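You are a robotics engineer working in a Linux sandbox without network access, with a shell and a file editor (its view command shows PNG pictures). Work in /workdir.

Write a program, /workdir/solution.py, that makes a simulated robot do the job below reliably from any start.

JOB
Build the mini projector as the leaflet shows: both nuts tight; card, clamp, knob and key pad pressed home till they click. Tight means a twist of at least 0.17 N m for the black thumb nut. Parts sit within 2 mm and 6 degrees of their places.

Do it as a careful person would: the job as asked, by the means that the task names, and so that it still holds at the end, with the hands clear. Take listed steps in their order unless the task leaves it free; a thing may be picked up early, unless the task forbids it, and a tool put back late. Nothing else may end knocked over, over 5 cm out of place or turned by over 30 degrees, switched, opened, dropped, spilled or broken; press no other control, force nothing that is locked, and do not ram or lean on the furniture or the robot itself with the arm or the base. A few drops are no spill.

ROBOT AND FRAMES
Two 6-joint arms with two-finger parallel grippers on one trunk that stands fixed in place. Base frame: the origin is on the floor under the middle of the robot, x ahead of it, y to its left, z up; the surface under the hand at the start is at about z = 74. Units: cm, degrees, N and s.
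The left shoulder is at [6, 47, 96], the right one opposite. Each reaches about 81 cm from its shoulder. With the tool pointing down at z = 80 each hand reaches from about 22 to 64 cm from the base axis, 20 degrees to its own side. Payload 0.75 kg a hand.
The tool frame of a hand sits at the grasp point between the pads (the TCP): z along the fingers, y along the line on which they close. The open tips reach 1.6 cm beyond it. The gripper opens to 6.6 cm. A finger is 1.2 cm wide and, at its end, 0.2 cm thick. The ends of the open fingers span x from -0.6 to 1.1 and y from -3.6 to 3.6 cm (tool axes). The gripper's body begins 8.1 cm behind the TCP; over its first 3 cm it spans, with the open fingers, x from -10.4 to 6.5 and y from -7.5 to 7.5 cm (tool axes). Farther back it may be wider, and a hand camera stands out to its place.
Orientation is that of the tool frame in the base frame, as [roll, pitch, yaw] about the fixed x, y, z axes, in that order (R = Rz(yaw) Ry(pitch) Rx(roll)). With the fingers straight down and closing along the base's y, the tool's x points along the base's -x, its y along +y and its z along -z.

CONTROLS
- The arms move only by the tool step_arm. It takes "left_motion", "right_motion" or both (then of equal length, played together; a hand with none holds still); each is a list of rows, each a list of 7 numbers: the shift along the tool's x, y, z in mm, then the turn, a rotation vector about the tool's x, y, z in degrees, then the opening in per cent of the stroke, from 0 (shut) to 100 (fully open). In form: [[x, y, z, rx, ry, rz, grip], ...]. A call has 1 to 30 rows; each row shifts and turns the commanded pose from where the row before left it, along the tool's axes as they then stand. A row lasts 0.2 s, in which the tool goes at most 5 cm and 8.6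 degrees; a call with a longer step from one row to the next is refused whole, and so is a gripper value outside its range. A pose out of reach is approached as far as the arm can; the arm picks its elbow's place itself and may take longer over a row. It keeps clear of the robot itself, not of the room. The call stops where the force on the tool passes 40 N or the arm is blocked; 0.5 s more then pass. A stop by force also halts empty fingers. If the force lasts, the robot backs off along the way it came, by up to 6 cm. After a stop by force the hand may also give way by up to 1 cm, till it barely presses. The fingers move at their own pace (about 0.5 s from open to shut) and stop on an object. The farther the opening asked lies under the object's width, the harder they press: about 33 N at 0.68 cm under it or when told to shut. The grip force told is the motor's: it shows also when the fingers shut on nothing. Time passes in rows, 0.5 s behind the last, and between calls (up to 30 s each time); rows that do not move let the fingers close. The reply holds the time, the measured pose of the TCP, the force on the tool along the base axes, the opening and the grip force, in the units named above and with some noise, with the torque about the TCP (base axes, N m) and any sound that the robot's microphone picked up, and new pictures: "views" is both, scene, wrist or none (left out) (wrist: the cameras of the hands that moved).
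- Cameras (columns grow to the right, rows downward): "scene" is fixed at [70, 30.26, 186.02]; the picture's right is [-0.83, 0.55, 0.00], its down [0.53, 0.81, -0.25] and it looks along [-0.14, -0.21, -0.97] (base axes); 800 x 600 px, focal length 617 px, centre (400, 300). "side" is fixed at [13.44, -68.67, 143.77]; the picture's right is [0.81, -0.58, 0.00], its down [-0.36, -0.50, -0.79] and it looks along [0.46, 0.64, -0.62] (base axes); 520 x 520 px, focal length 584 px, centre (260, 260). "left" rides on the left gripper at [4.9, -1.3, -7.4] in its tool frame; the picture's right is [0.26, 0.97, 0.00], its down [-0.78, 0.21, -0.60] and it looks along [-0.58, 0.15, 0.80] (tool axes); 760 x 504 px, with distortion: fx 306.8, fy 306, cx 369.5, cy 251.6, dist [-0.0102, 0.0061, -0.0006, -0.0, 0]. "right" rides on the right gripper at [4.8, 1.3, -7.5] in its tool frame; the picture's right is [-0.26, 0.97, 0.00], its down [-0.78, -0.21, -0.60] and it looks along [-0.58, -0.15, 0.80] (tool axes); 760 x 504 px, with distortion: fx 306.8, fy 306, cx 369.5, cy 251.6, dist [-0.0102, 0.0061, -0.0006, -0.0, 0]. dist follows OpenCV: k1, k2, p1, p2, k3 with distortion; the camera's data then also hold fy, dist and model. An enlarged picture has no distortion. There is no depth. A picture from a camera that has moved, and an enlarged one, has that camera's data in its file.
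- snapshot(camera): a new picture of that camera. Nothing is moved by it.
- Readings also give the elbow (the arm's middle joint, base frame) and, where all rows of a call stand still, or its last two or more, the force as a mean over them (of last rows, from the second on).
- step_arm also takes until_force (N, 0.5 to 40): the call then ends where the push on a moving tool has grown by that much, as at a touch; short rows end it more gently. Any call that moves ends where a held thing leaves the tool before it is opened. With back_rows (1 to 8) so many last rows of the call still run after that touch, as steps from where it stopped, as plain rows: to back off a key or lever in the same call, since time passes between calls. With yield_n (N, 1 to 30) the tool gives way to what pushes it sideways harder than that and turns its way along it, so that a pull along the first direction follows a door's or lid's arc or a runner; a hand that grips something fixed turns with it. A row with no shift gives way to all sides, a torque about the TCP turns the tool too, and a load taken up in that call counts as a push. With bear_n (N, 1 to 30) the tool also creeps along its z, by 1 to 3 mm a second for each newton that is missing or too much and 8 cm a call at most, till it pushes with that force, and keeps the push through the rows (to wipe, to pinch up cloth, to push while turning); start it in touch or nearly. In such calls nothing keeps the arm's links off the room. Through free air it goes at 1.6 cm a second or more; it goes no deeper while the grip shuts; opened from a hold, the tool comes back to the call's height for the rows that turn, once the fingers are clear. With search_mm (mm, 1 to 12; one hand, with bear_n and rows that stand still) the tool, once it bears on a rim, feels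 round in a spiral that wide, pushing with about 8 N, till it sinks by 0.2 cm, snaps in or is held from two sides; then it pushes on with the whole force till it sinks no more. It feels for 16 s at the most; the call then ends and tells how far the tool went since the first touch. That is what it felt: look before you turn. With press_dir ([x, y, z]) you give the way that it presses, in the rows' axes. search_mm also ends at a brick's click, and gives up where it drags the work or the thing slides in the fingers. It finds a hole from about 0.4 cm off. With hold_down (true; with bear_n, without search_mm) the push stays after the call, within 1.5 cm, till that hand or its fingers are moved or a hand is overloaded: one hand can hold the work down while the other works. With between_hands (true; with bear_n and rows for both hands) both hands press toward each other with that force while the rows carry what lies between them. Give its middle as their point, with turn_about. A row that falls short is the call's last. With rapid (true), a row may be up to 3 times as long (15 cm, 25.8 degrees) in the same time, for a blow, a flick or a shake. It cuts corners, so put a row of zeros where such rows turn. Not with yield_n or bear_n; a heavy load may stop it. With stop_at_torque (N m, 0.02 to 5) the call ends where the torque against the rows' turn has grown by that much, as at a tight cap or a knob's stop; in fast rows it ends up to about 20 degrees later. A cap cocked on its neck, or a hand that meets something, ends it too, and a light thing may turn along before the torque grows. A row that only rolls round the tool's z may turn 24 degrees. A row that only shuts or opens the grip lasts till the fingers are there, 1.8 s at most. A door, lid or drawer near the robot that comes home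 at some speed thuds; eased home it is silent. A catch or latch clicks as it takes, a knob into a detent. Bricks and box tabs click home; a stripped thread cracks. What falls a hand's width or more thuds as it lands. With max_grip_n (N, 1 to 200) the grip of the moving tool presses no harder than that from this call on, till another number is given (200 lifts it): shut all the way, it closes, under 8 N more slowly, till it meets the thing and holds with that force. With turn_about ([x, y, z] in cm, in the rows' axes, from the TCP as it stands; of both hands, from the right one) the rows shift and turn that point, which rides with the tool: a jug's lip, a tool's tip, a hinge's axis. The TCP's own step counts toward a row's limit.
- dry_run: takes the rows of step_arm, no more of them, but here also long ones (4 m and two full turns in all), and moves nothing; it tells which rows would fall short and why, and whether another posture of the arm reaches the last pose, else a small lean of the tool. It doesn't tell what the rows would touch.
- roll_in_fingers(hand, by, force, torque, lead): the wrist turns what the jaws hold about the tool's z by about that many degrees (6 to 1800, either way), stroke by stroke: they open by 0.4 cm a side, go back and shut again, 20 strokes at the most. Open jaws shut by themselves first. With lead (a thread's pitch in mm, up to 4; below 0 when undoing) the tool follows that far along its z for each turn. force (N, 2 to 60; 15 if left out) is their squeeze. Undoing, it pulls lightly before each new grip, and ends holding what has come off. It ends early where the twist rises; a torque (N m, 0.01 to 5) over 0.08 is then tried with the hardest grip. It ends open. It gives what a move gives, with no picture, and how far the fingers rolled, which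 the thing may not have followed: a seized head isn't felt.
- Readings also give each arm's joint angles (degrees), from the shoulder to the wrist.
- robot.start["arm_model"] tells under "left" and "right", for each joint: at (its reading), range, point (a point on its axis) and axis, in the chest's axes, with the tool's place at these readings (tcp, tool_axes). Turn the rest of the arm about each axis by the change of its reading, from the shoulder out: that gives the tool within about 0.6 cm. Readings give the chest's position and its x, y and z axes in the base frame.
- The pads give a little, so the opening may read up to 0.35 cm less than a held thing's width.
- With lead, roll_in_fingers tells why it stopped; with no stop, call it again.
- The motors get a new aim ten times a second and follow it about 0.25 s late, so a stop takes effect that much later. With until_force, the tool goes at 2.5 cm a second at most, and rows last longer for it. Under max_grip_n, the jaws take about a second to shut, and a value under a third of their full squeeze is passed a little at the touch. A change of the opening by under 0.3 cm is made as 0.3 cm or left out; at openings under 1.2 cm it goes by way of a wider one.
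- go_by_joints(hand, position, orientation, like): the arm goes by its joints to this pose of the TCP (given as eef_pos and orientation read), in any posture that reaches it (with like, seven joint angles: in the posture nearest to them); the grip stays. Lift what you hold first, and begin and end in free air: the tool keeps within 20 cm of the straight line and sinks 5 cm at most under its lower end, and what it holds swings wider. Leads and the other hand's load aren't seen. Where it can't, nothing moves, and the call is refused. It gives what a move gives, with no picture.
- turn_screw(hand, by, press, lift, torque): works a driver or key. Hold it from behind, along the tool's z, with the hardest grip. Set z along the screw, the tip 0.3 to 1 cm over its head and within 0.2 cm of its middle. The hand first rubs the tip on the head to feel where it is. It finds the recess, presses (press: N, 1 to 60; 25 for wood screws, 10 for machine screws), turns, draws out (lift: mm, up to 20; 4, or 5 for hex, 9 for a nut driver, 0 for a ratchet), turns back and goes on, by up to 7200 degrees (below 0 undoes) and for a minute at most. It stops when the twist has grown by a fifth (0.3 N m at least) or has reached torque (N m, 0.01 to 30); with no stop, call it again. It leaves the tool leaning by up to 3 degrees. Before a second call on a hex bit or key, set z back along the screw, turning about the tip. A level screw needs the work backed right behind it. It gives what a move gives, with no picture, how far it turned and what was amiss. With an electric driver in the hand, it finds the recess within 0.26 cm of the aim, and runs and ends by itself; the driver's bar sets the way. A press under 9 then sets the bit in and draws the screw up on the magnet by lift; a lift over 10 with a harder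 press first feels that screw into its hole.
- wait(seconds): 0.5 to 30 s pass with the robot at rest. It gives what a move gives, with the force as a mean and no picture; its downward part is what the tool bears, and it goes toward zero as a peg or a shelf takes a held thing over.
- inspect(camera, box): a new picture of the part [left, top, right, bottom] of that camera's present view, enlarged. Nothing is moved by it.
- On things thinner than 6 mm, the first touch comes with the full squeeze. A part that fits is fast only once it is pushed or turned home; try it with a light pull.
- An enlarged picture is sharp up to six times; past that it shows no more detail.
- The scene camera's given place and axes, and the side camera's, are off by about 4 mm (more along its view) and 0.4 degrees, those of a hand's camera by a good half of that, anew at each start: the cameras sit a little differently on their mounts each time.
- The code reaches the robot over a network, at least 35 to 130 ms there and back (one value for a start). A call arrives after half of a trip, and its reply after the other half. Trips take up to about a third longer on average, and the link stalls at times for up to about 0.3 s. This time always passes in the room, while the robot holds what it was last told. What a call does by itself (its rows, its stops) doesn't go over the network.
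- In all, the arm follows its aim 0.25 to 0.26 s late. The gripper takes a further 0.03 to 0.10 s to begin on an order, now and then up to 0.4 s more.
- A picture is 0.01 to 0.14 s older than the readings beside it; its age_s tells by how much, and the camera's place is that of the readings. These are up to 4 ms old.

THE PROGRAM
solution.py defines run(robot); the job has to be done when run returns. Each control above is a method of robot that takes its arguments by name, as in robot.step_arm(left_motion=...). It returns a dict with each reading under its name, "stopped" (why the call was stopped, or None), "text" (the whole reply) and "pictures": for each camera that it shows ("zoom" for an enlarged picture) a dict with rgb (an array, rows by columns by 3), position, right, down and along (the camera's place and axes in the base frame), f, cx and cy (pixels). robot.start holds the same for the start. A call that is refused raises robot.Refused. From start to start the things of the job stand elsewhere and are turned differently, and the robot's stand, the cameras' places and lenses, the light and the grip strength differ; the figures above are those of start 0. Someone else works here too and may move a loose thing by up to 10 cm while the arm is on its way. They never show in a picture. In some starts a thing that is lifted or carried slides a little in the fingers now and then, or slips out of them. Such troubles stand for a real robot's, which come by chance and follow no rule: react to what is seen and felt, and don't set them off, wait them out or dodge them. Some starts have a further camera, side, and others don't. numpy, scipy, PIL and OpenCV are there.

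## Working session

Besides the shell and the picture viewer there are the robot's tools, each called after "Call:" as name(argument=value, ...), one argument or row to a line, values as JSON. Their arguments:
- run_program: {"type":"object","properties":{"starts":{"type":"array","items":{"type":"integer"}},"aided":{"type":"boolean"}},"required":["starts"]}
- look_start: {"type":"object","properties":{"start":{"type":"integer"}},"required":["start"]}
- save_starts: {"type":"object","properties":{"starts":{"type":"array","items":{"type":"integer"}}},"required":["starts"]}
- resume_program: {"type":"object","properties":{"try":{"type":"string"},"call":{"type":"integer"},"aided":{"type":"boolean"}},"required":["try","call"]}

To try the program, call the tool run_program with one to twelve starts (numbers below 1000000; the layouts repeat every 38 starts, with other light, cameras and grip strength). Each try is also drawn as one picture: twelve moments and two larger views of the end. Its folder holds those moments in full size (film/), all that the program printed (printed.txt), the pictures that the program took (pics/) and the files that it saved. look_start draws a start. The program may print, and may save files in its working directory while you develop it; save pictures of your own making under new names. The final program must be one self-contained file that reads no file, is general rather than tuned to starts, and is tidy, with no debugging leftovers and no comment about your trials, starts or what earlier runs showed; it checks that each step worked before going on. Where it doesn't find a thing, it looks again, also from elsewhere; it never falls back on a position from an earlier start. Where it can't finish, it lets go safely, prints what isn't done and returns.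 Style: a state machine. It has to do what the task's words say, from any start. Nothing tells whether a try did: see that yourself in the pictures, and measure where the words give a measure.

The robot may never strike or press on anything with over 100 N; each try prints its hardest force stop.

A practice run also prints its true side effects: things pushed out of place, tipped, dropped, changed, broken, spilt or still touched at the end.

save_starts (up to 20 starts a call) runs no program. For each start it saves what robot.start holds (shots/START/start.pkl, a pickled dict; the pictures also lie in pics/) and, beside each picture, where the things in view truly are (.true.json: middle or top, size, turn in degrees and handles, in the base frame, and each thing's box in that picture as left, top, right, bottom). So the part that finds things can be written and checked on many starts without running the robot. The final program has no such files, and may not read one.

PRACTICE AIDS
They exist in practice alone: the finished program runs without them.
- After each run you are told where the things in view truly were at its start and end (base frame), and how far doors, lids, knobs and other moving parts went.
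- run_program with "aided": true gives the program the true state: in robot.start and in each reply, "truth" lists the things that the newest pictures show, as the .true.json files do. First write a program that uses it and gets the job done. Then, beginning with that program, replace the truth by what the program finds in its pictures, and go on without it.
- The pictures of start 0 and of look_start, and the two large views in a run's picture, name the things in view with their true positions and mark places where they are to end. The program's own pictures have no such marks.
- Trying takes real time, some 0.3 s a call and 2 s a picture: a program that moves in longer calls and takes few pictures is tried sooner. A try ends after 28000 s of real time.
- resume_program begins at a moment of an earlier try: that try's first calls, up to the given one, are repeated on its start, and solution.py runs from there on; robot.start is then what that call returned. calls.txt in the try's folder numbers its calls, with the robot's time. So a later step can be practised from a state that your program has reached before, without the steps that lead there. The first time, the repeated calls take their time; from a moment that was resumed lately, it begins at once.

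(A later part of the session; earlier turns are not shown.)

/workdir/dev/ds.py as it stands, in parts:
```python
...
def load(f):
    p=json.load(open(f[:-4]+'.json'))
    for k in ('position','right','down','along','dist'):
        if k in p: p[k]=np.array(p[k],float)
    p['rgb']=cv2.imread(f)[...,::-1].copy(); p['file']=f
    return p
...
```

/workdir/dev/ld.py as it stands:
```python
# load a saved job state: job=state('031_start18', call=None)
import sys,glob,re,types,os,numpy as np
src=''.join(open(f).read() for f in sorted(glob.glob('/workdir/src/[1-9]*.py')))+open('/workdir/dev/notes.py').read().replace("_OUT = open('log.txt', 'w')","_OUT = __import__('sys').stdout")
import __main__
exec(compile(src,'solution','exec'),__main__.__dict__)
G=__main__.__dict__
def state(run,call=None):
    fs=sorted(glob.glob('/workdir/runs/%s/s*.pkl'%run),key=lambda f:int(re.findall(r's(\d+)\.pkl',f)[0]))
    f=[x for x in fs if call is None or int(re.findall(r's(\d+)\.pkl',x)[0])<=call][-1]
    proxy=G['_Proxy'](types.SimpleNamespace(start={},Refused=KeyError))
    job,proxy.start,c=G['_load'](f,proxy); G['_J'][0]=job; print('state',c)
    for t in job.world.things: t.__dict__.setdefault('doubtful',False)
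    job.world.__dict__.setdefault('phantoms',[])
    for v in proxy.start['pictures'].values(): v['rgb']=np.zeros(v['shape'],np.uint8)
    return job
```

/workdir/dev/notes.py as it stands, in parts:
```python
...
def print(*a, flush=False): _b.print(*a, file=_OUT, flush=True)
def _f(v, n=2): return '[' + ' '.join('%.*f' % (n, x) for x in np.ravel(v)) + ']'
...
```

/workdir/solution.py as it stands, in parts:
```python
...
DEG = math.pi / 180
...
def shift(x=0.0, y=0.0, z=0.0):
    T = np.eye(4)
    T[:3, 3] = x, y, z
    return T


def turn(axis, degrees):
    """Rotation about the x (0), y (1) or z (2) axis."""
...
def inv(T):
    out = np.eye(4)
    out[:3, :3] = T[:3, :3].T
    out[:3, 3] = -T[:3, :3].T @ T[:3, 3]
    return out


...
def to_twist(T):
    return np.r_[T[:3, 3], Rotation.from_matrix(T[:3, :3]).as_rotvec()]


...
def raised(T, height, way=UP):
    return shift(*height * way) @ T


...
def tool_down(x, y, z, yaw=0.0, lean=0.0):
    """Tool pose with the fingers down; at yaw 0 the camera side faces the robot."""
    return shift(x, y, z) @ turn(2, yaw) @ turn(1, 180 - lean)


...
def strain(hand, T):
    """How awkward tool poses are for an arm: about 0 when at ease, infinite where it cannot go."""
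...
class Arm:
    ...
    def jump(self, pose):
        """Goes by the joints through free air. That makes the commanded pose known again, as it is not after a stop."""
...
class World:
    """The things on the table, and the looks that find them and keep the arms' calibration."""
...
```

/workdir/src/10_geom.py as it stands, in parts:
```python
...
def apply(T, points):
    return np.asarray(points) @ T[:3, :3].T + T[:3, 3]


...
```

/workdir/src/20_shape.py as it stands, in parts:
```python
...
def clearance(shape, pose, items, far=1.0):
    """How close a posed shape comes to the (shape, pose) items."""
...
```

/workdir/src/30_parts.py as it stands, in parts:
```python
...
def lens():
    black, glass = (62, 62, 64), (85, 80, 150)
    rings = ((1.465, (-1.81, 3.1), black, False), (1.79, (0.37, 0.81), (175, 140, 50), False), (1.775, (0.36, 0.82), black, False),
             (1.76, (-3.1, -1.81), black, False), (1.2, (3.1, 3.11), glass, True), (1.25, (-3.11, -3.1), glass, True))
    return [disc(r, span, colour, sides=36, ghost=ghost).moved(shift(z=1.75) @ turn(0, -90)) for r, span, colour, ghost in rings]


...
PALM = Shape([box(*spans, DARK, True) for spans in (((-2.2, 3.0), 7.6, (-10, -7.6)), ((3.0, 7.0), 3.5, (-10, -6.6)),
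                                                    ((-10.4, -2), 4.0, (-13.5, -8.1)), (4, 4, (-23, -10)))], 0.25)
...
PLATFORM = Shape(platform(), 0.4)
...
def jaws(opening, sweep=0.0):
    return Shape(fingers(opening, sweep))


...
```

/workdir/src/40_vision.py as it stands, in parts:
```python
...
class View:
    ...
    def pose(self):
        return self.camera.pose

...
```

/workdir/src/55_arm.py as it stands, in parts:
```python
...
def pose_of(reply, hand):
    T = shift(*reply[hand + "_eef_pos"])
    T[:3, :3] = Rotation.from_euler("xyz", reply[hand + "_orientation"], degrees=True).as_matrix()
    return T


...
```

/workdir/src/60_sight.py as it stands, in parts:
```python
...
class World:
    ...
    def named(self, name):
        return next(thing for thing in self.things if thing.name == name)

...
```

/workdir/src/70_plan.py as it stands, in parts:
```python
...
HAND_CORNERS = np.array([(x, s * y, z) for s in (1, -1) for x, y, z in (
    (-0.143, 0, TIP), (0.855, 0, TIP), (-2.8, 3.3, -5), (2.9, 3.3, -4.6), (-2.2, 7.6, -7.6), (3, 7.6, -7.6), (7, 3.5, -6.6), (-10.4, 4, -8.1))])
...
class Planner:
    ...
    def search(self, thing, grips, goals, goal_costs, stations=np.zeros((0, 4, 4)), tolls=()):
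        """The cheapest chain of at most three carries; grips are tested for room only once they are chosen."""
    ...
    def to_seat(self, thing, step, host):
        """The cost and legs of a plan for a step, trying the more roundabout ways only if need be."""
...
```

```bash
cd /workdir/runs; python - <<'E'
import pickle,numpy as np
for run,lo,hi in (('033_start37',652,657),('033_start27',728,733)):
    for c,name,k,r in pickle.load(open(run+'/log.pkl','rb')):
        if lo<=c<=hi:
            h='left' if 'left_motion' in k else 'right'; m=np.array(k.get(h+'_motion',[[0]*7]))
            print(run,c,name,len(m),m.sum(0)[:6].round(1),m[-1,6].round(1),r['clock'],r[h+'_eef_pos'],r[h+'_opening'],r[h+'_gripper_force'],r[h+'_contact_force'],[l for l in r['text'].split('\n') if 'heard' in l or 'stopped' in l])
E
grep -n "keypad" 033_start37/log.txt | tail -12 | cut -c1-150
```

```text
033_start37 653 step_arm 2 [ 7.1  6.7 11.5 -1.1  1.7 -0.5] 43.9 1048.1 [35.55, 11.41, 82.14] 3.69 29.7 [2.4, -3.7, 15.8] []
033_start37 654 step_arm 2 [ 4.   2.9  7.  -0.6  0.9  0. ] 43.9 1049.1 [35.55, 11.42, 82.12] 3.69 30.0 [2.8, -5.4, 21.2] ['heard: snap']
033_start37 655 step_arm 1 [-11.4  -7.8 -21.1   1.9  -3.3   0.1] 43.9 1050.0 [35.53, 11.41, 82.11] 3.69 29.5 [0.2, -1.2, 8.9] []
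033_start37 656 step_arm 2 [0. 0. 0. 0. 0. 0.] 65.2 1052.1 [35.55, 11.35, 82.18] 4.29 0.1 [-0.4, -1.0, 0.3] ['heard: pop']
033_start37 657 step_arm 5 [ -4.5  -5.2 -66.1   1.1  -2.    0.2] 65.2 1053.7 [35.4, 11.5, 87.1] 4.29 0.2 [-1.3, 0.5, -2.6] []
033_start27 728 step_arm 2 [17.3  7.2 19.4 -1.5  3.2 -0.2] 43.9 1158.1 [29.63, 6.56, 82.37] 3.68 32.9 [2.0, 5.3, 12.9] ['heard: snap']
033_start27 729 step_arm 1 [-16.1  -7.1 -19.4   1.8  -3.   -0.2] 43.9 1158.9 [29.65, 6.56, 82.38] 3.68 32.5 [-0.4, -0.5, 1.9] []
033_start27 730 step_arm 2 [0. 0. 0. 0. 0. 0.] 65.2 1160.8 [29.64, 6.5, 82.26] 4.38 6.6 [0.7, -0.6, 0.7] []
033_start27 731 step_arm 5 [-20.7  -7.6 -64.9   1.3  -1.6   0.6] 65.2 1161.8 [29.73, 6.68, 85.07] 4.18 0.0 [0.1, 0.7, -2.1] ['stopped in row 3 (right hand): the held thing left the tool; the commanded pose is now the measured one']
033_start27 732 step_arm 3 [-13.8  -2.6 -38.9   1.4  -1.9   0.2] 65.2 1162.9 [29.72, 6.68, 87.84] 4.18 0.1 [0.1, -0.4, -0.4] []
033_start27 733 go_by_joints 1 [0 0 0 0 0 0] 0 1163.8 [29.76, 6.76, 87.93] 4.18 0.1 [0.0, -0.4, -1.7] []
7:   enter keypad 0.62 [36.5 -20.2] 50
647:   plan keypad right w3.8 lean0->(28,-4)0 + left w3.8 lean0->(35,11)0
649:   see #197 keypad 0.60 d=[0.2 0.9 0.4] [-0.1 -0.3 0.0] 
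652:   see #198 keypad 0.60 d=[0.4 0.3 0.4] [-0.3 -0.6 0.1] 
657:   see #199 keypad 0.54 d=[0.4 0.3 -0.7] [-0.3 -0.8 -0.2] 
662:   plan keypad left w3.8 lean0->(35,11)0
664:   see #200 keypad 0.49 d=[0.5 -0.3 0.0] [0.3 -0.4 -0.1] 
667:   see #201 keypad 0.48 d=[-0.2 -0.2 -0.2] [0.6 -0.5 -0.0] 
672:   see #202 keypad 0.54 d=[0.6 -0.1 -1.0] [0.1 -0.9 0.0] 
676:   see #204 keypad 0.47 d=[0.2 0.0 -0.4] [0.2 -0.4 0.2] 
681:   see #206 keypad 0.62 d=[-0.1 0.0 0.0] [0.3 0.2 0.4] 
```

View /workdir/runs/033_start37/film.png

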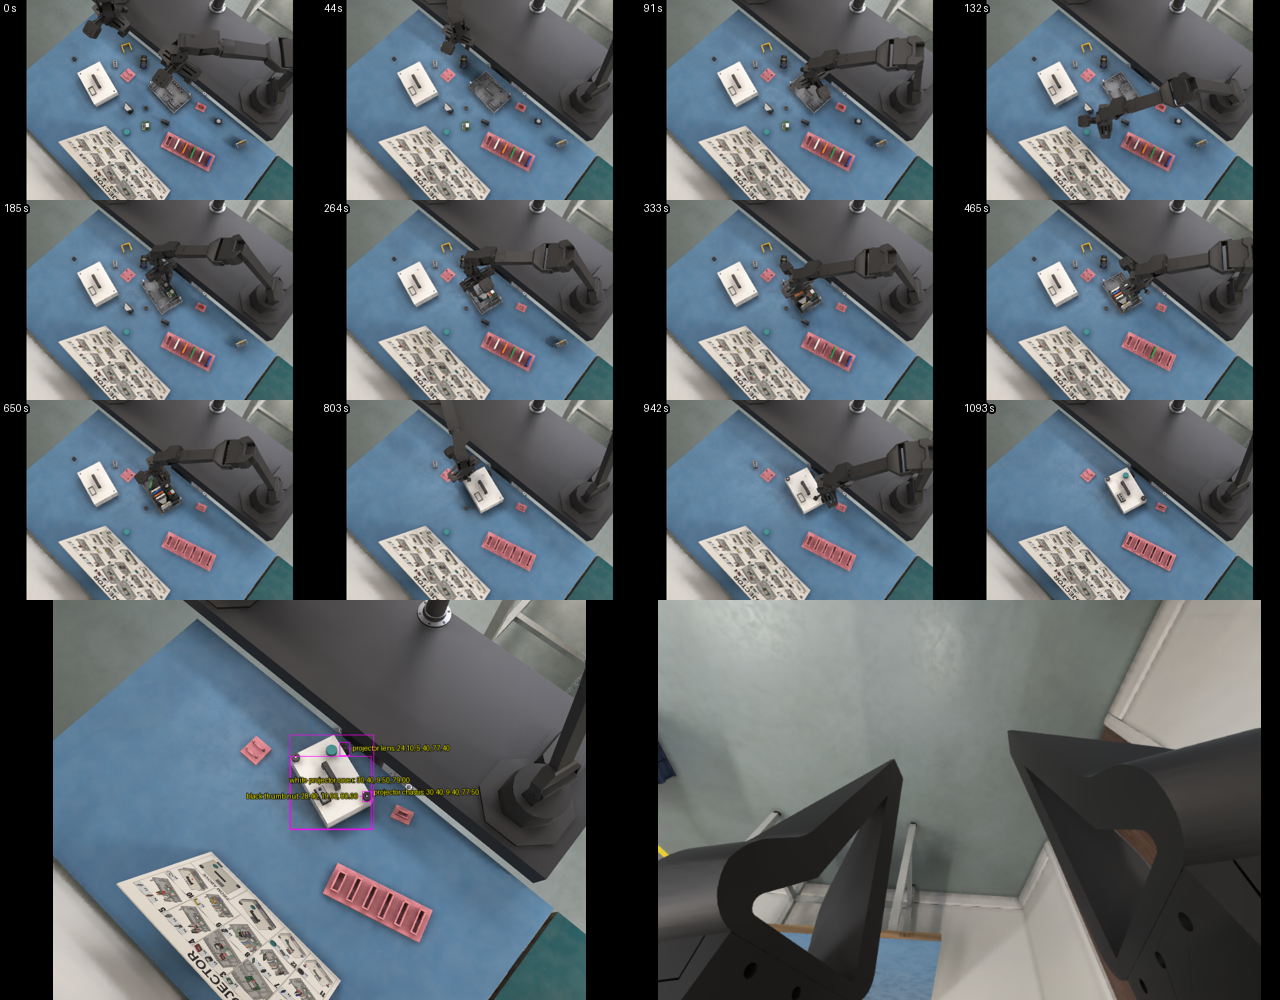

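```bash
cd /workdir/runs; grep -c "plan lens.* w3.5" 03*/log.txt | grep -v ":0"; grep -n -A45 "plan lens" 033_start13/log.txt | grep -v servo | cut -c1-190 | head -50; grep -n -A14 "plan clamp" 033_start23/log.txt | cut -c1-190 | head -34
```

```text
030_start0/log.txt:1
030_start1/log.txt:4
030_start10/log.txt:1
030_start4/log.txt:1
031_start12/log.txt:1
031_start18/log.txt:1
031_start25/log.txt:1
032_start21/log.txt:1
032_start26/log.txt:1
033_start13/log.txt:2
033_start30/log.txt:2
033_start34/log.txt:1
459:   plan lens right w3.5 lean45->(36,-36)45 + right w3.0 lean0->(33,-6)0
460-APPROACH t=668 cpu=37 c409
461-   TRUTH c413 white projector cover [61.6 -24.7 77.4] -> [54.6 -40.2 77.4] tilt 0 yaw -150.0
462-   see #149 lens 0.48 d=[1.9 -1.3 -0.0] [0.2 -0.5 -0.1] err [15 0 -0]
463-GRASP t=685 cpu=38 c414
464-   TRUTH c416 projector lens [68.4 -8.6 75.8] -> [68.0 -2.5 75.8] tilt 7 yaw 159.0
466-   see #150 lens 0.00 d=[1.0 12.7 0.1] [-0.0 0.0 -6.3] err [18 -47 -0]
467-grasp: the lens has moved
468-RECOVER t=688 cpu=38 c416
469-CHOOSE t=693 cpu=38 c419
470:   plan lens right w3.5 lean45->(44,-28)45 + right w3.0 lean0->(33,-6)0
471-APPROACH t=693 cpu=39 c419
472-   see #151 lens 0.04 d=[-5.0 10.1 -0.3] [-0.0 0.2 -6.7] err [12 -50 -1]
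473-   enter lens 0.37 [69.4 -2.4] 158
474-approach: the lens is not where it was
475-RECOVER t=703 cpu=40 c426
476-CHOOSE t=706 cpu=40 c428
477-EXAMINE t=706 cpu=40 c428
478-   RIVALS #152 lens r0:0.41 r0:0.16 | tilt 1 true 7 [68.0, -2.5, 75.8]
479-CHOOSE t=708 cpu=41 c430
480-choose: no way to take the lens
481-RECOVER t=708 cpu=42 c430
482-CHOOSE t=712 cpu=42 c432
483-EXAMINE t=712 cpu=42 c432
484-   RIVALS #153 lens r0:0.41 r0:0.16 | tilt 1 true 7 [68.0, -2.5, 75.8]
485-CHOOSE t=713 cpu=42 c434
486-choose: no way to take the lens
487-RECOVER t=713 cpu=43 c434
488-CHOOSE t=716 cpu=44 c436
489-EXAMINE t=716 cpu=44 c436
490-   RIVALS #154 lens r0:0.41 | tilt 1 true 7 [68.0, -2.5, 75.8]
491-CHOOSE t=718 cpu=44 c438
492-choose: no way to take the lens
493-RECOVER t=718 cpu=45 c438
494-CHOOSE t=721 cpu=45 c440
495-EXAMINE t=721 cpu=45 c440
496-   RIVALS #155 lens r0:0.41 | tilt 1 true 7 [68.0, -2.5, 75.8]
497-CHOOSE t=722 cpu=46 c442
498-choose: no way to take the lens
499-RECOVER t=722 cpu=47 c442
500-CHOOSE t=726 cpu=47 c444
501-EXAMINE t=726 cpu=47 c444
502-   RIVALS #156 lens r0:0.40 | tilt 1 true 7 [68.0, -2.5, 75.8]
503-CHOOSE t=727 cpu=47 c446
504-choose: no way to take the lens
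505-RECOVER t=727 cpu=48 c446
506-CHOOSE t=731 cpu=48 c448
507-EXAMINE t=731 cpu=48 c448
508-   RIVALS #157 lens r0:0.41 | tilt 0 true 7 [68.0, -2.5, 75.8]
509-CHOOSE t=732 cpu=49 c450
451:   plan clamp right w0.6 lean38->(54,-9)38 + left w4.8 lean45->(52,36)45 + left w4.8 lean90->(30,-1)0
452-APPROACH t=572 cpu=34 c374
453-   see #150 clamp 0.53 d=[1.6 0.8 -0.7] [0.4 -0.5 -0.3] err [2 1 -1]
454-GRASP t=582 cpu=35 c378
455-   TEXT c379 right hand out of reach, approached as far as the arm can: row 4 (row 4: the arm would meet the robot's body; short by 1.8 cm and 1.0 degrees)
456-   servo [-1.7 -2.4 -71.4]
457-   see #151 clamp 0.49 d=[-0.4 0.7 -0.3] [0.4 -0.3 0.1] err [1 1 -0]
458-   TEXT c381 right hand out of reach, approached as far as the arm can: row 2 (row 2: the arm would meet the robot's body; short by 0.3 cm and 0.0 degrees)
459-   TEXT c382 right hand out of reach, approached as far as the arm can: row 1 (row 1: the arm would meet the robot's body; short by 0.3 cm and 0.0 degrees)
460-   TEXT c383 right hand out of reach, approached as far as the arm can: row 1 (row 1: the arm would meet the robot's body; short by 0.4 cm and 0.0 degrees)
461-grasp: the fingers do not get down to the clamp
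462-   servo [-0.2 -2.2 -79.2] [0.5 -2.3 -88.3] [1.5 -1.5 -88.5]
463-RECOVER t=586 cpu=35 c383
464-CHOOSE t=589 cpu=35 c385
465:   plan clamp right w0.6 lean38->(54,-9)38 + left w4.8 lean45->(52,36)45 + left w4.8 lean90->(30,-1)0
466-APPROACH t=589 cpu=35 c385
467-   see #152 clamp 0.51 d=[0.5 -0.6 -0.1] [-0.2 -0.1 0.2] err [1 -0 -0]
468-GRASP t=591 cpu=35 c388
469-   servo [5.0 -2.2 -89.3]
470-   see #153 clamp 0.52 d=[0.3 -0.0 0.1] [-0.1 -0.3 0.1] err [1 0 -0]
471-grasp: the fingers do not get down to the clamp
472-   servo [5.5 -2.8 -89.7] [3.7 -4.1 -91.1] [4.1 -3.7 -89.4]
473-RECOVER t=599 cpu=36 c393
474-CHOOSE t=601 cpu=36 c395
475:   plan clamp right w0.6 lean38->(54,-9)38 + left w4.8 lean45->(52,36)45 + left w4.8 lean90->(30,-1)0
476-APPROACH t=601 cpu=36 c395
477-   see #154 clamp 0.51 d=[0.0 -0.3 -0.3] [-0.2 -0.0 0.2] err [1 -0 -0]
478-GRASP t=604 cpu=36 c398
479-   servo [3.2 -5.3 -91.7]
480-   see #155 clamp 0.51 d=[-0.2 0.4 0.1] [-0.1 -0.1 0.1] err [1 1 0]
481-grasp: the fingers do not get down to the clamp
482-   servo [2.9 -5.9 -93.6] [3.0 -5.7 -93.5] [3.8 -4.7 -89.5]
483-RECOVER t=612 cpu=36 c403
484-CHOOSE t=614 cpu=36 c405
```

```bash
cd /workdir/dev; export OMP_NUM_THREADS=1 OPENBLAS_NUM_THREADS=1; grep -n "plan clamp" ../runs/032_start23/log.txt; grep -c "robot's body" ../runs/03*/log.txt | grep -v ":0"; cat > t1.py <<'E'
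from ld import *
import pickle
L=pickle.load(open('/workdir/runs/033_start23/log.pkl','rb'))
np.set_printoptions(precision=1,suppress=True,linewidth=200)
for c,name,k,r in L:
    if c in (377,379,381,383):
        P=pose_of(r,'right'); print(c,P[:3,3],'x',P[:3,0].round(2),'y',P[:3,1].round(2),'z',P[:3,2].round(2),r['right_joint angles'],r['right_elbow'])
        C=apply(P,HAND_CORNERS); print('  ',' '.join(_f(x[[0,2]],1) for x in C))
j=state('033_start23',374); t=j.world.named('clamp'); cost,legs=j.planner.to_seat(t,j.steps[0],j.chassis); P=t.pose@legs[0].grip.pose; print(P[:3,3],P[:3,2].round(2)); print('  ',' '.join(_f(x[[0,2]],1) for x in apply(P,HAND_CORNERS)))
print(t.centre, apply(t.pose,t.shape.vertices)[:,0].min(),apply(t.pose,t.shape.vertices)[:,0].max())
E
python t1.py
```

```text
442:   plan clamp right w0.6~ lean19->(46,-13)19
455:   plan clamp right w0.6 lean11->(27,-34)11 + right w4.8 lean45->(37,-3)45
462:   plan clamp right w4.8 lean45->(37,-3)45
../runs/033_start23/log.txt:4
379 [ 19.5 -14.8  84.6] x [ 0.7 -0.4 -0.6] y [-0.5 -0.9 -0. ] z [-0.5  0.3 -0.8] [47.6, 18.9, 0.0, 118.1, 42.2, 61.0, -132.4] [16.29, -35.71, 122.51]
   [18.6 83.4] [19.3 82.8] [18.7 90.2] [22.5 86.5] [18.5 91.9] [22.2 88.7] [26.4 85.6] [14.6 97.3] [18.6 83.4] [19.3 82.8] [21.7 90.3] [25.6 86.6] [25.5 92.1] [29.2 89.0] [29.6 85.7] [18.3 97.4]
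381 [ 19.5 -14.8  84.6] x [ 0.7 -0.4 -0.6] y [-0.5 -0.9 -0. ] z [-0.5  0.3 -0.8] [47.6, 18.9, 0.0, 118.2, 42.2, 60.9, -132.4] [16.29, -35.71, 122.51]
   [18.6 83.4] [19.3 82.8] [18.7 90.2] [22.5 86.5] [18.5 91.9] [22.2 88.7] [26.4 85.6] [14.6 97.3] [18.6 83.4] [19.3 82.8] [21.7 90.3] [25.5 86.6] [25.5 92.1] [29.2 89.0] [29.6 85.7] [18.2 97.4]
383 [ 19.5 -14.8  84.5] x [ 0.7 -0.4 -0.6] y [-0.5 -0.9 -0. ] z [-0.5  0.3 -0.8] [47.7, 19.0, 0.0, 118.2, 42.2, 60.9, -132.4] [16.4, -35.61, 122.38]
   [18.6 83.3] [19.3 82.7] [18.7 90.1] [22.5 86.4] [18.5 91.8] [22.2 88.6] [26.4 85.5] [14.6 97.2] [18.6 83.3] [19.3 82.7] [21.7 90.2] [25.5 86.5] [25.5 92.0] [29.2 88.9] [29.6 85.6] [18.3 97.3]
state 374
[ 19.8 -14.8  76. ] [-0.5  0.3 -0.8]
   [18.9 74.8] [19.6 74.2] [19.0 81.6] [22.7 77.8] [18.6 83.3] [22.2 80.1] [26.4 76.9] [15.1 88.7] [18.9 74.8] [19.6 74.2] [22.2 81.6] [25.9 77.8] [26.1 83.3] [29.7 80.1] [29.9 76.9] [19.0 88.7]
[ 20.3 -12.7  74.6] 17.05797106892565 23.599064026669662
```

```bash
cd /workdir; cat src/[1-9]*.py | grep -v '^\s*note(' > solution.py; cat >> solution.py <<'E'

def run(robot):
    import pickle
    w = World(robot); arm = w.arms['right']; out = []
    w.arms['left'].jump(tool_down(14, 72, 106, 70))
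    arm.jump(tool_down(34, -14, 92))
    rng = np.random.default_rng(0)
    for k in range(90):
        lean = rng.choice([0, 0, 12, 25, 37, 45]); roll = rng.choice(np.arange(0, 360, 30)); z = rng.choice([76, 76, 76, 78, 81, 84])
        P = shift(32, -14, z) @ turn(2, rng.uniform(-30, 30)) @ turn(1, lean) @ turn(2, roll) @ turn(1, 180)
        low = apply(P, HAND_CORNERS); x0 = low[low[:, 2] < 86, 0].min()
        P = shift(21.6 - x0) @ P
        if not np.isfinite(strain('right', P)): continue
        rows = []; A = arm.aim
        for T in [raised(P, 8), P] + [shift(-0.2 * i) @ P for i in range(1, 29)]:
            t = to_twist(inv(A) @ T); rows.append([*t[:3] * 10, *t[3:] / DEG, 40]); A = T
        try: r = robot.dry_run(right_motion=np.array(rows).tolist())
        except robot.Refused as e: out.append((P, 'REF ' + str(e))); continue
        out.append((P, r['text']))
    pickle.dump(out, open('probe.pkl', 'wb'))
E
```

```text
(no output)
```

Call:
run_program(
  starts=[23],
  aided=true,
)

```text
start 23: the program ran to its end; ended at 17 s after 85 calls; force stops 0; side effects: none; picture: runs/034_start23/film.png
truly, at the start (base frame, cm): projector chassis middle [27.5, 6.3, 77.5], turned -63.0 degrees; finned lamp block middle [50.7, 21.9, 76.2], turned -33.0 degrees; reflector funnel middle [31.6, 51.8, 76.2], turned 28.0 degrees; grooved lens plate middle [39.5, 39.1, 76.8], turned -88.0 degrees; orange heat filter middle [39.8, 31.1, 76.8], turned -88.0 degrees; blue picture panel middle [39.4, 43.1, 76.8], turned -88.0 degrees; grooved lens plate middle [39.9, 27.1, 76.8], turned -88.0 degrees; green framed mirror middle [39.7, 35.1, 76.8], turned -88.0 degrees; cooling fan middle [56.0, 33.6, 76.0], turned 141.0 degrees; green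 main board middle [44.3, 5.0, 75.0], turned -97.0 degrees; speaker middle [47.0, 48.1, 75.1], turned 4.0 degrees; projector lens middle [23.0, -25.8, 75.8], turned -167.0 degrees; white projector cover middle [44.5, -27.7, 77.4], turned 176.0 degrees; red driver card middle [22.9, 31.4, 75.8], turned -113.0 degrees; yellow lens clamp middle [20.3, -12.7, 74.6], turned -29.0 degrees; black thumb nut middle [30.8, -23.0, 74.6], turned -40.0 degrees
truly, at the end (base frame, cm): projector chassis middle [27.5, 6.3, 77.5], turned -63.0 degrees; finned lamp block middle [50.7, 21.9, 76.2], turned -33.0 degrees; reflector funnel middle [31.6, 51.8, 76.2], turned 28.0 degrees; grooved lens plate middle [39.5, 39.1, 76.8], turned -88.0 degrees; orange heat filter middle [39.8, 31.1, 76.8], turned -88.0 degrees; blue picture panel middle [39.4, 43.1, 76.8], turned -88.0 degrees; grooved lens plate middle [39.9, 27.1, 76.8], turned -88.0 degrees; green framed mirror middle [39.7, 35.1, 76.8], turned -88.0 degrees; cooling fan middle [56.0, 33.6, 76.0], turned 141.0 degrees; green main board middle [44.3, 5.0, 75.0], turned -97.0 degrees; speaker middle [47.0, 48.1, 75.1], turned 4.0 degrees; projector lens middle [23.0, -25.8, 75.8], turned -167.0 degrees; white projector cover middle [44.5, -27.7, 77.4], turned 176.0 degrees; red driver card middle [22.9, 31.4, 75.8], turned -113.0 degrees; yellow lens clamp middle [20.3, -12.7, 74.6], turned -29.0 degrees; black thumb nut middle [30.8, -23.0, 74.6], turned -40.0 degrees
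```

```bash
cd /workdir/dev; export OMP_NUM_THREADS=1 OPENBLAS_NUM_THREADS=1; cat > t1.py <<'E'
from ld import *
import pickle
out=pickle.load(open('/workdir/runs/034_start23/probe.pkl','rb'))
print(len(out)); print(out[0][1][:500])
hand=[jaws(2.6),PALM]
res=[]
for P,t in out:
    m=re.search(r"row (\d+)[^\n]*?robot's body",t)
    if not m: res.append(('none',P,t)); continue
    k=int(m.group(1))-2
    Q=shift(-0.2*k)@P
    d=[clearance(s,Q,[(PLATFORM,np.eye(4))],9) for s in hand]
    res.append((k,P,d))
for k,P,d in sorted([r for r in res if r[0]!='none'],key=lambda r:(r[1][2,3],round(r[1][2,2],2)))[::2]:
    Q=shift(-0.2*k)@P
    print('z%.0f lean%.0f x.%5.2f y.%5.2f k%d tcp x %.1f finger %.2f palm %.2f'%(P[2,3],math.acos(-P[2,2])/DEG,P[0,0],P[0,1],k,Q[0,3],*d))
print(sum(r[0]=='none' for r in res))
E
python t1.py
```

```text
83
every row is in reach
z76 lean0 x.-0.61 y. 0.79 k26 tcp x 24.3 finger 1.15 palm -0.97
z76 lean0 x.-0.72 y.-0.69 k27 tcp x 23.7 finger 0.65 palm -1.70
z76 lean0 x.-0.46 y. 0.89 k25 tcp x 24.7 finger 1.64 palm -0.70
z76 lean12 x. 0.40 y.-0.90 k25 tcp x 22.8 finger 0.94 palm 0.08
z76 lean12 x. 0.27 y. 0.94 k26 tcp x 22.6 finger 0.96 palm 0.11
z76 lean25 x. 0.81 y.-0.46 k24 tcp x 20.3 finger -0.08 palm -0.42
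z76 lean25 x. 0.48 y.-0.79 k26 tcp x 21.6 finger 0.77 palm -0.02
z76 lean37 x.-0.18 y.-0.79 k8 tcp x 21.2 finger 1.07 palm 1.59
z76 lean45 x.-0.70 y. 0.08 k25 tcp x 18.3 finger 0.05 palm 0.66
z76 lean45 x.-0.71 y.-0.15 k20 tcp x 19.3 finger 0.33 palm 0.71
z76 lean45 x. 0.06 y. 0.77 k8 tcp x 21.1 finger 1.22 palm 1.77
z78 lean12 x.-0.23 y.-0.95 k13 tcp x 22.6 finger 0.89 palm 0.88
z78 lean25 x.-0.88 y. 0.22 k17 tcp x 19.6 finger -0.13 palm 0.95
z78 lean45 x. 0.66 y. 0.38 k14 tcp x 19.9 finger 0.17 palm 1.37
z81 lean0 x. 0.07 y. 1.00 k10 tcp x 22.7 finger 0.66 palm 3.30
z81 lean0 x.-0.83 y.-0.56 k21 tcp x 21.6 finger -0.01 palm 3.30
z81 lean37 x.-0.00 y.-0.84 k6 tcp x 21.3 finger 1.02 palm 3.44
z81 lean45 x. 0.49 y.-0.53 k11 tcp x 20.6 finger 0.46 palm 4.64
z81 lean45 x.-0.29 y. 0.73 k8 tcp x 21.2 finger 0.77 palm 3.41
z84 lean0 x. 1.00 y.-0.01 k19 tcp x 17.9 finger -0.71 palm 6.30
z84 lean0 x.-0.96 y.-0.28 k15 tcp x 19.4 finger -0.36 palm 6.30
z84 lean0 x.-0.76 y. 0.65 k7 tcp x 20.8 finger 0.20 palm 6.30
z84 lean0 x. 0.47 y.-0.88 k4 tcp x 20.9 finger 0.24 palm 6.30
z84 lean12 x. 0.95 y.-0.22 k16 tcp x 18.9 finger -0.38 palm 5.42
z84 lean25 x. 0.05 y.-0.92 k7 tcp x 20.8 finger 0.63 palm 4.71
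z84 lean45 x. 0.61 y.-0.35 k19 tcp x 19.0 finger -0.86 palm 5.68
z84 lean45 x.-0.63 y. 0.45 k13 tcp x 20.6 finger 0.17 palm 4.63
30
```

```bash
cd /workdir/dev; export OMP_NUM_THREADS=1 OPENBLAS_NUM_THREADS=1; sed -n 100,173p ../src/10_geom.py; cat t_stuck.py; python t_stuck.py 033_start13
```

```text
# ---------------------------------------------------------------- arm kinematics

MIRROR = {"left": -1.0, "right": 1.0}
SHOULDER = {"left": np.array([6.0, 47.0, 96.0]), "right": np.array([6.0, -47.0, 96.0])}
ELBOW_AHEAD, ELBOW_UP, FOREARM, HAND_LENGTH = 5.955, 30.0, 30.0, 19.97
UPPER_ARM = math.hypot(ELBOW_AHEAD, ELBOW_UP)
JOINT_LOW = np.array([-120.0, -98.0, 25.0, -100.0, 14.0, -168.0])
JOINT_HIGH = np.array([120.0, 69.3, 172.0, 100.0, 120.0, 168.0])
LINK_MASSES = ((1, 1.3, (2, 0, 15)), (2, 1.1, (15, 0, 0)), (4, 0.4, (2, 0, 0)), (5, 0.7, (8, 0, 1.5)))


def link_frames(hand, q):
    """Frames at the six joints (degrees) and, last, the tool frame."""
    s = MIRROR[hand]
    waist = shift(*SHOULDER[hand]) @ turn(2, s * q[0])
    upper = waist @ turn(1, q[1])
    elbow = upper @ shift(ELBOW_AHEAD, 0, ELBOW_UP) @ turn(1, q[2] - 90)
    fore = elbow @ shift(FOREARM) @ turn(0, s * q[3])
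    wrist = fore @ turn(1, q[4])
    palm = wrist @ turn(0, s * q[5])
    return [waist, upper, elbow, fore, wrist, palm, palm @ shift(HAND_LENGTH) @ turn(1, 90)]


def forward(hand, q):
    return link_frames(hand, q)[-1]


def jacobian(hand, q):
    """Tool motion (cm and radians, base axes) for a radian of each joint."""
    frames = link_frames(hand, q)
    s = MIRROR[hand]
    axes = np.array([F[:3, k] * sign for F, k, sign in zip(frames, (2, 1, 1, 0, 1, 0), (s, 1, 1, s, 1, s))])
    levers = frames[-1][:3, 3] - np.array([F[:3, 3] for F in frames[:6]])
    return np.vstack([np.cross(axes, levers).T, axes.T])


def inverse(hand, T):
    """Joint angles for tool poses (... x 4 x 4), elbow up and wrist bent down; NaN out of reach."""
    s = MIRROR[hand]
    w = T[..., :3, 3] - HAND_LENGTH * T[..., :3, 2] - SHOULDER[hand]
    level, span = np.hypot(w[..., 0], w[..., 1]), np.linalg.norm(w, axis=-1)
    span = np.where((span < UPPER_ARM + FOREARM) & (level > 4), span, np.nan)
    bearing, crank = np.arctan2(w[..., 1], w[..., 0]), math.atan2(ELBOW_AHEAD, ELBOW_UP)
    elbow = np.arccos((span ** 2 - UPPER_ARM ** 2 - FOREARM ** 2) / (2 * UPPER_ARM * FOREARM)) + crank
    lift = np.arccos((span ** 2 + UPPER_ARM ** 2 - FOREARM ** 2) / (2 * UPPER_ARM * span))
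    shoulder = math.pi / 2 - np.arctan2(w[..., 2], level) - lift - crank
    cb, sb, cp, sp = np.cos(bearing), np.sin(bearing), np.sin(shoulder + elbow), -np.cos(shoulder + elbow)
    along = np.einsum("...i,...ij->...j", np.stack([cb * cp, sb * cp, -sp], -1), T[..., :3, :3])
    x, y, z = T[..., 0, 2], T[..., 1, 2], T[..., 2, 2]
    twist = np.arctan2(cb * y - sb * x, -(cb * x + sb * y) * sp - cp * z)
    pitch, roll = np.arccos(np.clip(along[..., 2], -1, 1)), np.arctan2(along[..., 1], -along[..., 0])
    return np.stack([s * bearing, shoulder, elbow, s * twist, pitch, s * roll], -1) / DEG


def strain(hand, T):
    """How awkward tool poses are for an arm: about 0 when at ease, infinite where it cannot go."""
    q = inverse(hand, T)
    allowed = ((q > JOINT_LOW) & (q < JOINT_HIGH)).all(-1)
    stretch, twist, roll = (np.maximum(v, 0) for v in (66 - q[..., 2], abs(q[..., 3]) - 40, abs(q[..., 5]) - 130))
    lean = np.arccos(np.clip(-T[..., 2, 2], -1, 1)) / DEG
    return np.where(allowed, (stretch / 24) ** 3 + (twist / 50) ** 2 + (roll / 50) ** 2 + (lean / 35) ** 2
                    + np.maximum(q[..., 1] - 65, 0) / 2, np.inf)


def gravity_torques(hand, q):
    """Torque (N m) that the arm's own weight puts on each joint."""
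    frames, axes = link_frames(hand, q), jacobian(hand, q)[3:].T
    torques = np.zeros(6)
    for link, mass, centre in LINK_MASSES:
        levers = apply(frames[link], centre) - np.array([F[:3, 3] for F in frames[:link + 1]])
        torques[:link + 1] += (axes[:link + 1] * np.cross(levers, -0.0981 * mass * UP)).sum(1)
    return torques
import sys; sys.path.insert(0,'/workdir/dev')
from ld import *
import time
for run in sys.argv[1:]:
    j=state(*[int(x) if x.isdigit() else x for x in run.split(':')]); t0=time.time()
    legs=j.next_step(); print('%.1f s'%(time.time()-t0)); note('plan',j,legs) if legs else print('none')
    print('; '.join('%s%s %s %d %s m%d'%(t.name,'' if t.known else '?',t.centre[:2].round(1),round(heading(t.pose)),'' if t.pose[2,2]>.95 else t.pose[2,:3].round(1),t.moves) for t in j.world.things if not t.parent))
    t=j.thing
    for askew in (False,True):
        g=grips_of(t.name,askew); c=grip_costs(t.shape,t.pose[None],g)[:,0]
        for h in (0,1):
            o=[k for k in np.argsort(c[h]) if np.isfinite(c[h,k])]
            r=[(k,j.planner.check(t,t.pose,g[k],True,j.world.obstacles(t))[0]) for k in o[:150]]
            print('askew' if askew else 'plain',HANDS[h],len(o),'reachable;',[('%.1f+%.1f w%.1f lean%.0f'%(c[h,k],x,g[k].width,math.acos(-(t.pose@g[k].pose)[2,2])/DEG)) for k,x in r if np.isfinite(x)][:4], 'best %.1f'%c[h].min())
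state 462
2.8 s
none
leaflet [83.   7.9] 2  m0; cover [ 55.9 -40. ] -150  m1; chassis [37.3 -0.6] -90  m1; rack [64.1 27.9] -79  m0; stand [45.6 22.7] 67  m0; cradle [ 47.2 -15.9] 90  m0; lens [69.3 -2.4] 159  m0; clamp [ 39.9 -20. ] 30 [0. 1. 0.] m1; nut [ 51.7 -27. ] 7  m0; keypad [ 38.3 -28. ] 6  m0; knob [ 34. -15.] 9  m0; nut [ 42.1 -34.3] -5  m0
plain left 0 reachable; [] best inf
plain right 0 reachable; [] best inf
askew left 0 reachable; [] best inf
askew right 0 reachable; [] best inf
```

```bash
cd /workdir/runs; for s in 27 29 32 36; do grep -B7 -A1 "do not get down" 033_start$s/log.txt | grep "plan\|servo\|get down\|TEXT" | cut -c1-170; done; grep -B6 "nut has moved" 033_start27/log.txt | cut -c1-150;  grep -B5 "chassis is not where" 033_start33/log.txt | cut -c1-150; grep -B6 "did not close on the board" 033_start30/log.txt | cut -c1-150
```

```text
   servo [2.4 -0.4 0.9]
grasp: the fingers do not get down to the nut
   servo [3.6 2.2 2.5] [2.7 2.4 1.9] [-4.9 -1.8 -1.4]
   plan chassis right w0.8 lean25->(34,-2)25
   servo [-4.8 -1.0 -4.0]
grasp: the fingers do not get down to the chassis
   servo [-0.6 -0.3 -0.6] [0.3 -1.7 -3.8] [-0.9 -2.7 -3.7]
   plan chassis right w0.8 lean25->(34,-2)25
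   servo [-1.2 0.6 -0.4]
grasp: the fingers do not get down to the chassis
   servo [0.6 0.2 1.9] [0.6 -3.0 -4.1] [0.3 -3.1 -4.2]
   plan fan left w4.0 lean25->(41,11)25
   servo [1.1 -1.2 0.7]
grasp: the fingers do not get down to the fan
   servo [2.2 -1.9 3.6] [2.2 -0.5 2.6] [-3.9 1.9 -3.8]
   plan speaker left w2.2 lean25->(32,0)25
   servo [-2.0 2.2 -3.6]
grasp: the fingers do not get down to the speaker
   servo [-3.7 2.8 -4.6] [-2.1 1.8 -3.3] [2.5 -1.6 3.5]
APPROACH t=946 cpu=51 c584
   TRUTH c587 black thumb nut [42.0 8.4 80.6] -> [18.5 -25.3 74.6] tilt 0 yaw 138.0
   see #185 nut 0.38 d=[1.8 -0.1 -0.5] [-0.1 -0.3 -0.9] err [-3 2 -0]
GRASP t=956 cpu=51 c588
   servo [2.9 -1.8 1.7]
   see #186 nut 0.24 d=[0.3 0.7 -0.3] [-0.1 0.0 -1.6] err [-3 3 -0]
grasp: the nut has moved
--
   plan nut right w2.2 lean38->(48,-24)38 + right w2.2 lean0->(26,-3)1
APPROACH t=963 cpu=52 c593
   see #187 nut 0.39 d=[0.6 -0.3 0.0] [-0.1 -0.2 0.8] err [-3 2 0]
GRASP t=965 cpu=52 c596
   servo [-0.0 -0.6 0.0]
   see #188 nut 0.24 d=[0.3 0.5 -0.5] [-0.0 -0.1 0.1] err [-3 3 -1]
grasp: the nut has moved
LIFT t=670 cpu=39 c454
   see #169 cover 0.52 d=[0.5 0.3 -0.0] [0.2 -0.3 0.3] err [-11 -8 -0]
CARRY t=673 cpu=39 c456
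   see #170 cover 0.48 d=[-1.0 -0.1 0.1] [0.2 1.6 0.6] err [-7 -3 -1]
   see #171 chassis 0.00 d=[-0.0 0.0 0.0] [0.0 0.0 0.0] err [-6 -3 1]
carry: the chassis is not where it was
--
CHOOSE t=690 cpu=40 c463
   plan cover right w1.3 lean2->(34,12)37
CARRY t=690 cpu=40 c463
   see #172 cover 0.54 d=[-0.2 -0.1 0.1] [0.1 0.1 0.1] err [-8 -2 -1]
   see #173 chassis 0.00 d=[-0.0 0.0 0.0] [0.0 0.0 0.0] err [-6 -3 1]
carry: the chassis is not where it was
   see #21 board 0.66 d=[4.0 -3.0 -0.3] [0.0 0.1 0.1] err [-4 -4 -0]
GRASP t=153 cpu=17 c82
   servo [-5.2 3.9 -6.8]
   see #22 board 0.64 d=[0.1 -0.3 -0.3] [-0.1 0.2 0.0] err [-4 -3 -0]
   servo [-0.4 1.4 0.1] [1.7 -0.1 0.5]
   grip 2.13 of 1.60 f=31.5
grasp: the fingers did not close on the board
```

```bash
cd /workdir; ls; wc -l src/*; cat build.sh
```

```text
build.sh
data
dev
pics
runs
shots
solution.py
src
start0
     4 src/05_note.py
   173 src/10_geom.py
   108 src/20_shape.py
   306 src/30_parts.py
   280 src/40_vision.py
    73 src/45_match.py
    83 src/50_belief.py
   209 src/55_arm.py
   323 src/60_sight.py
   322 src/70_plan.py
   686 src/80_job.py
  2567 total
#!/bin/bash
# build.sh            -> final solution (note(...) lines stripped)
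# build.sh dev [code] -> with dev notes (and an extra line of code): DEV_TROUBLES, DEV_SAVE, DEV_VIEWS, DEV_RESUME, DEV_ONLY, DEV_UNTIL, DEV_HOOK
cd /workdir
if [ "$1" = dev ]; then cat src/[1-9]*.py dev/notes.py dev/hooks.py > solution.py; echo "$2" >> solution.py
else cat src/[1-9]*.py | grep -v '^\s*note(' > solution.py; fi
python -c "import ast;ast.parse(open('solution.py').read())" && wc -l solution.py
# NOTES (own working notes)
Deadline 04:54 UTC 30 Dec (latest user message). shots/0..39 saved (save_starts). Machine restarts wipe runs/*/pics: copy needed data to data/
```

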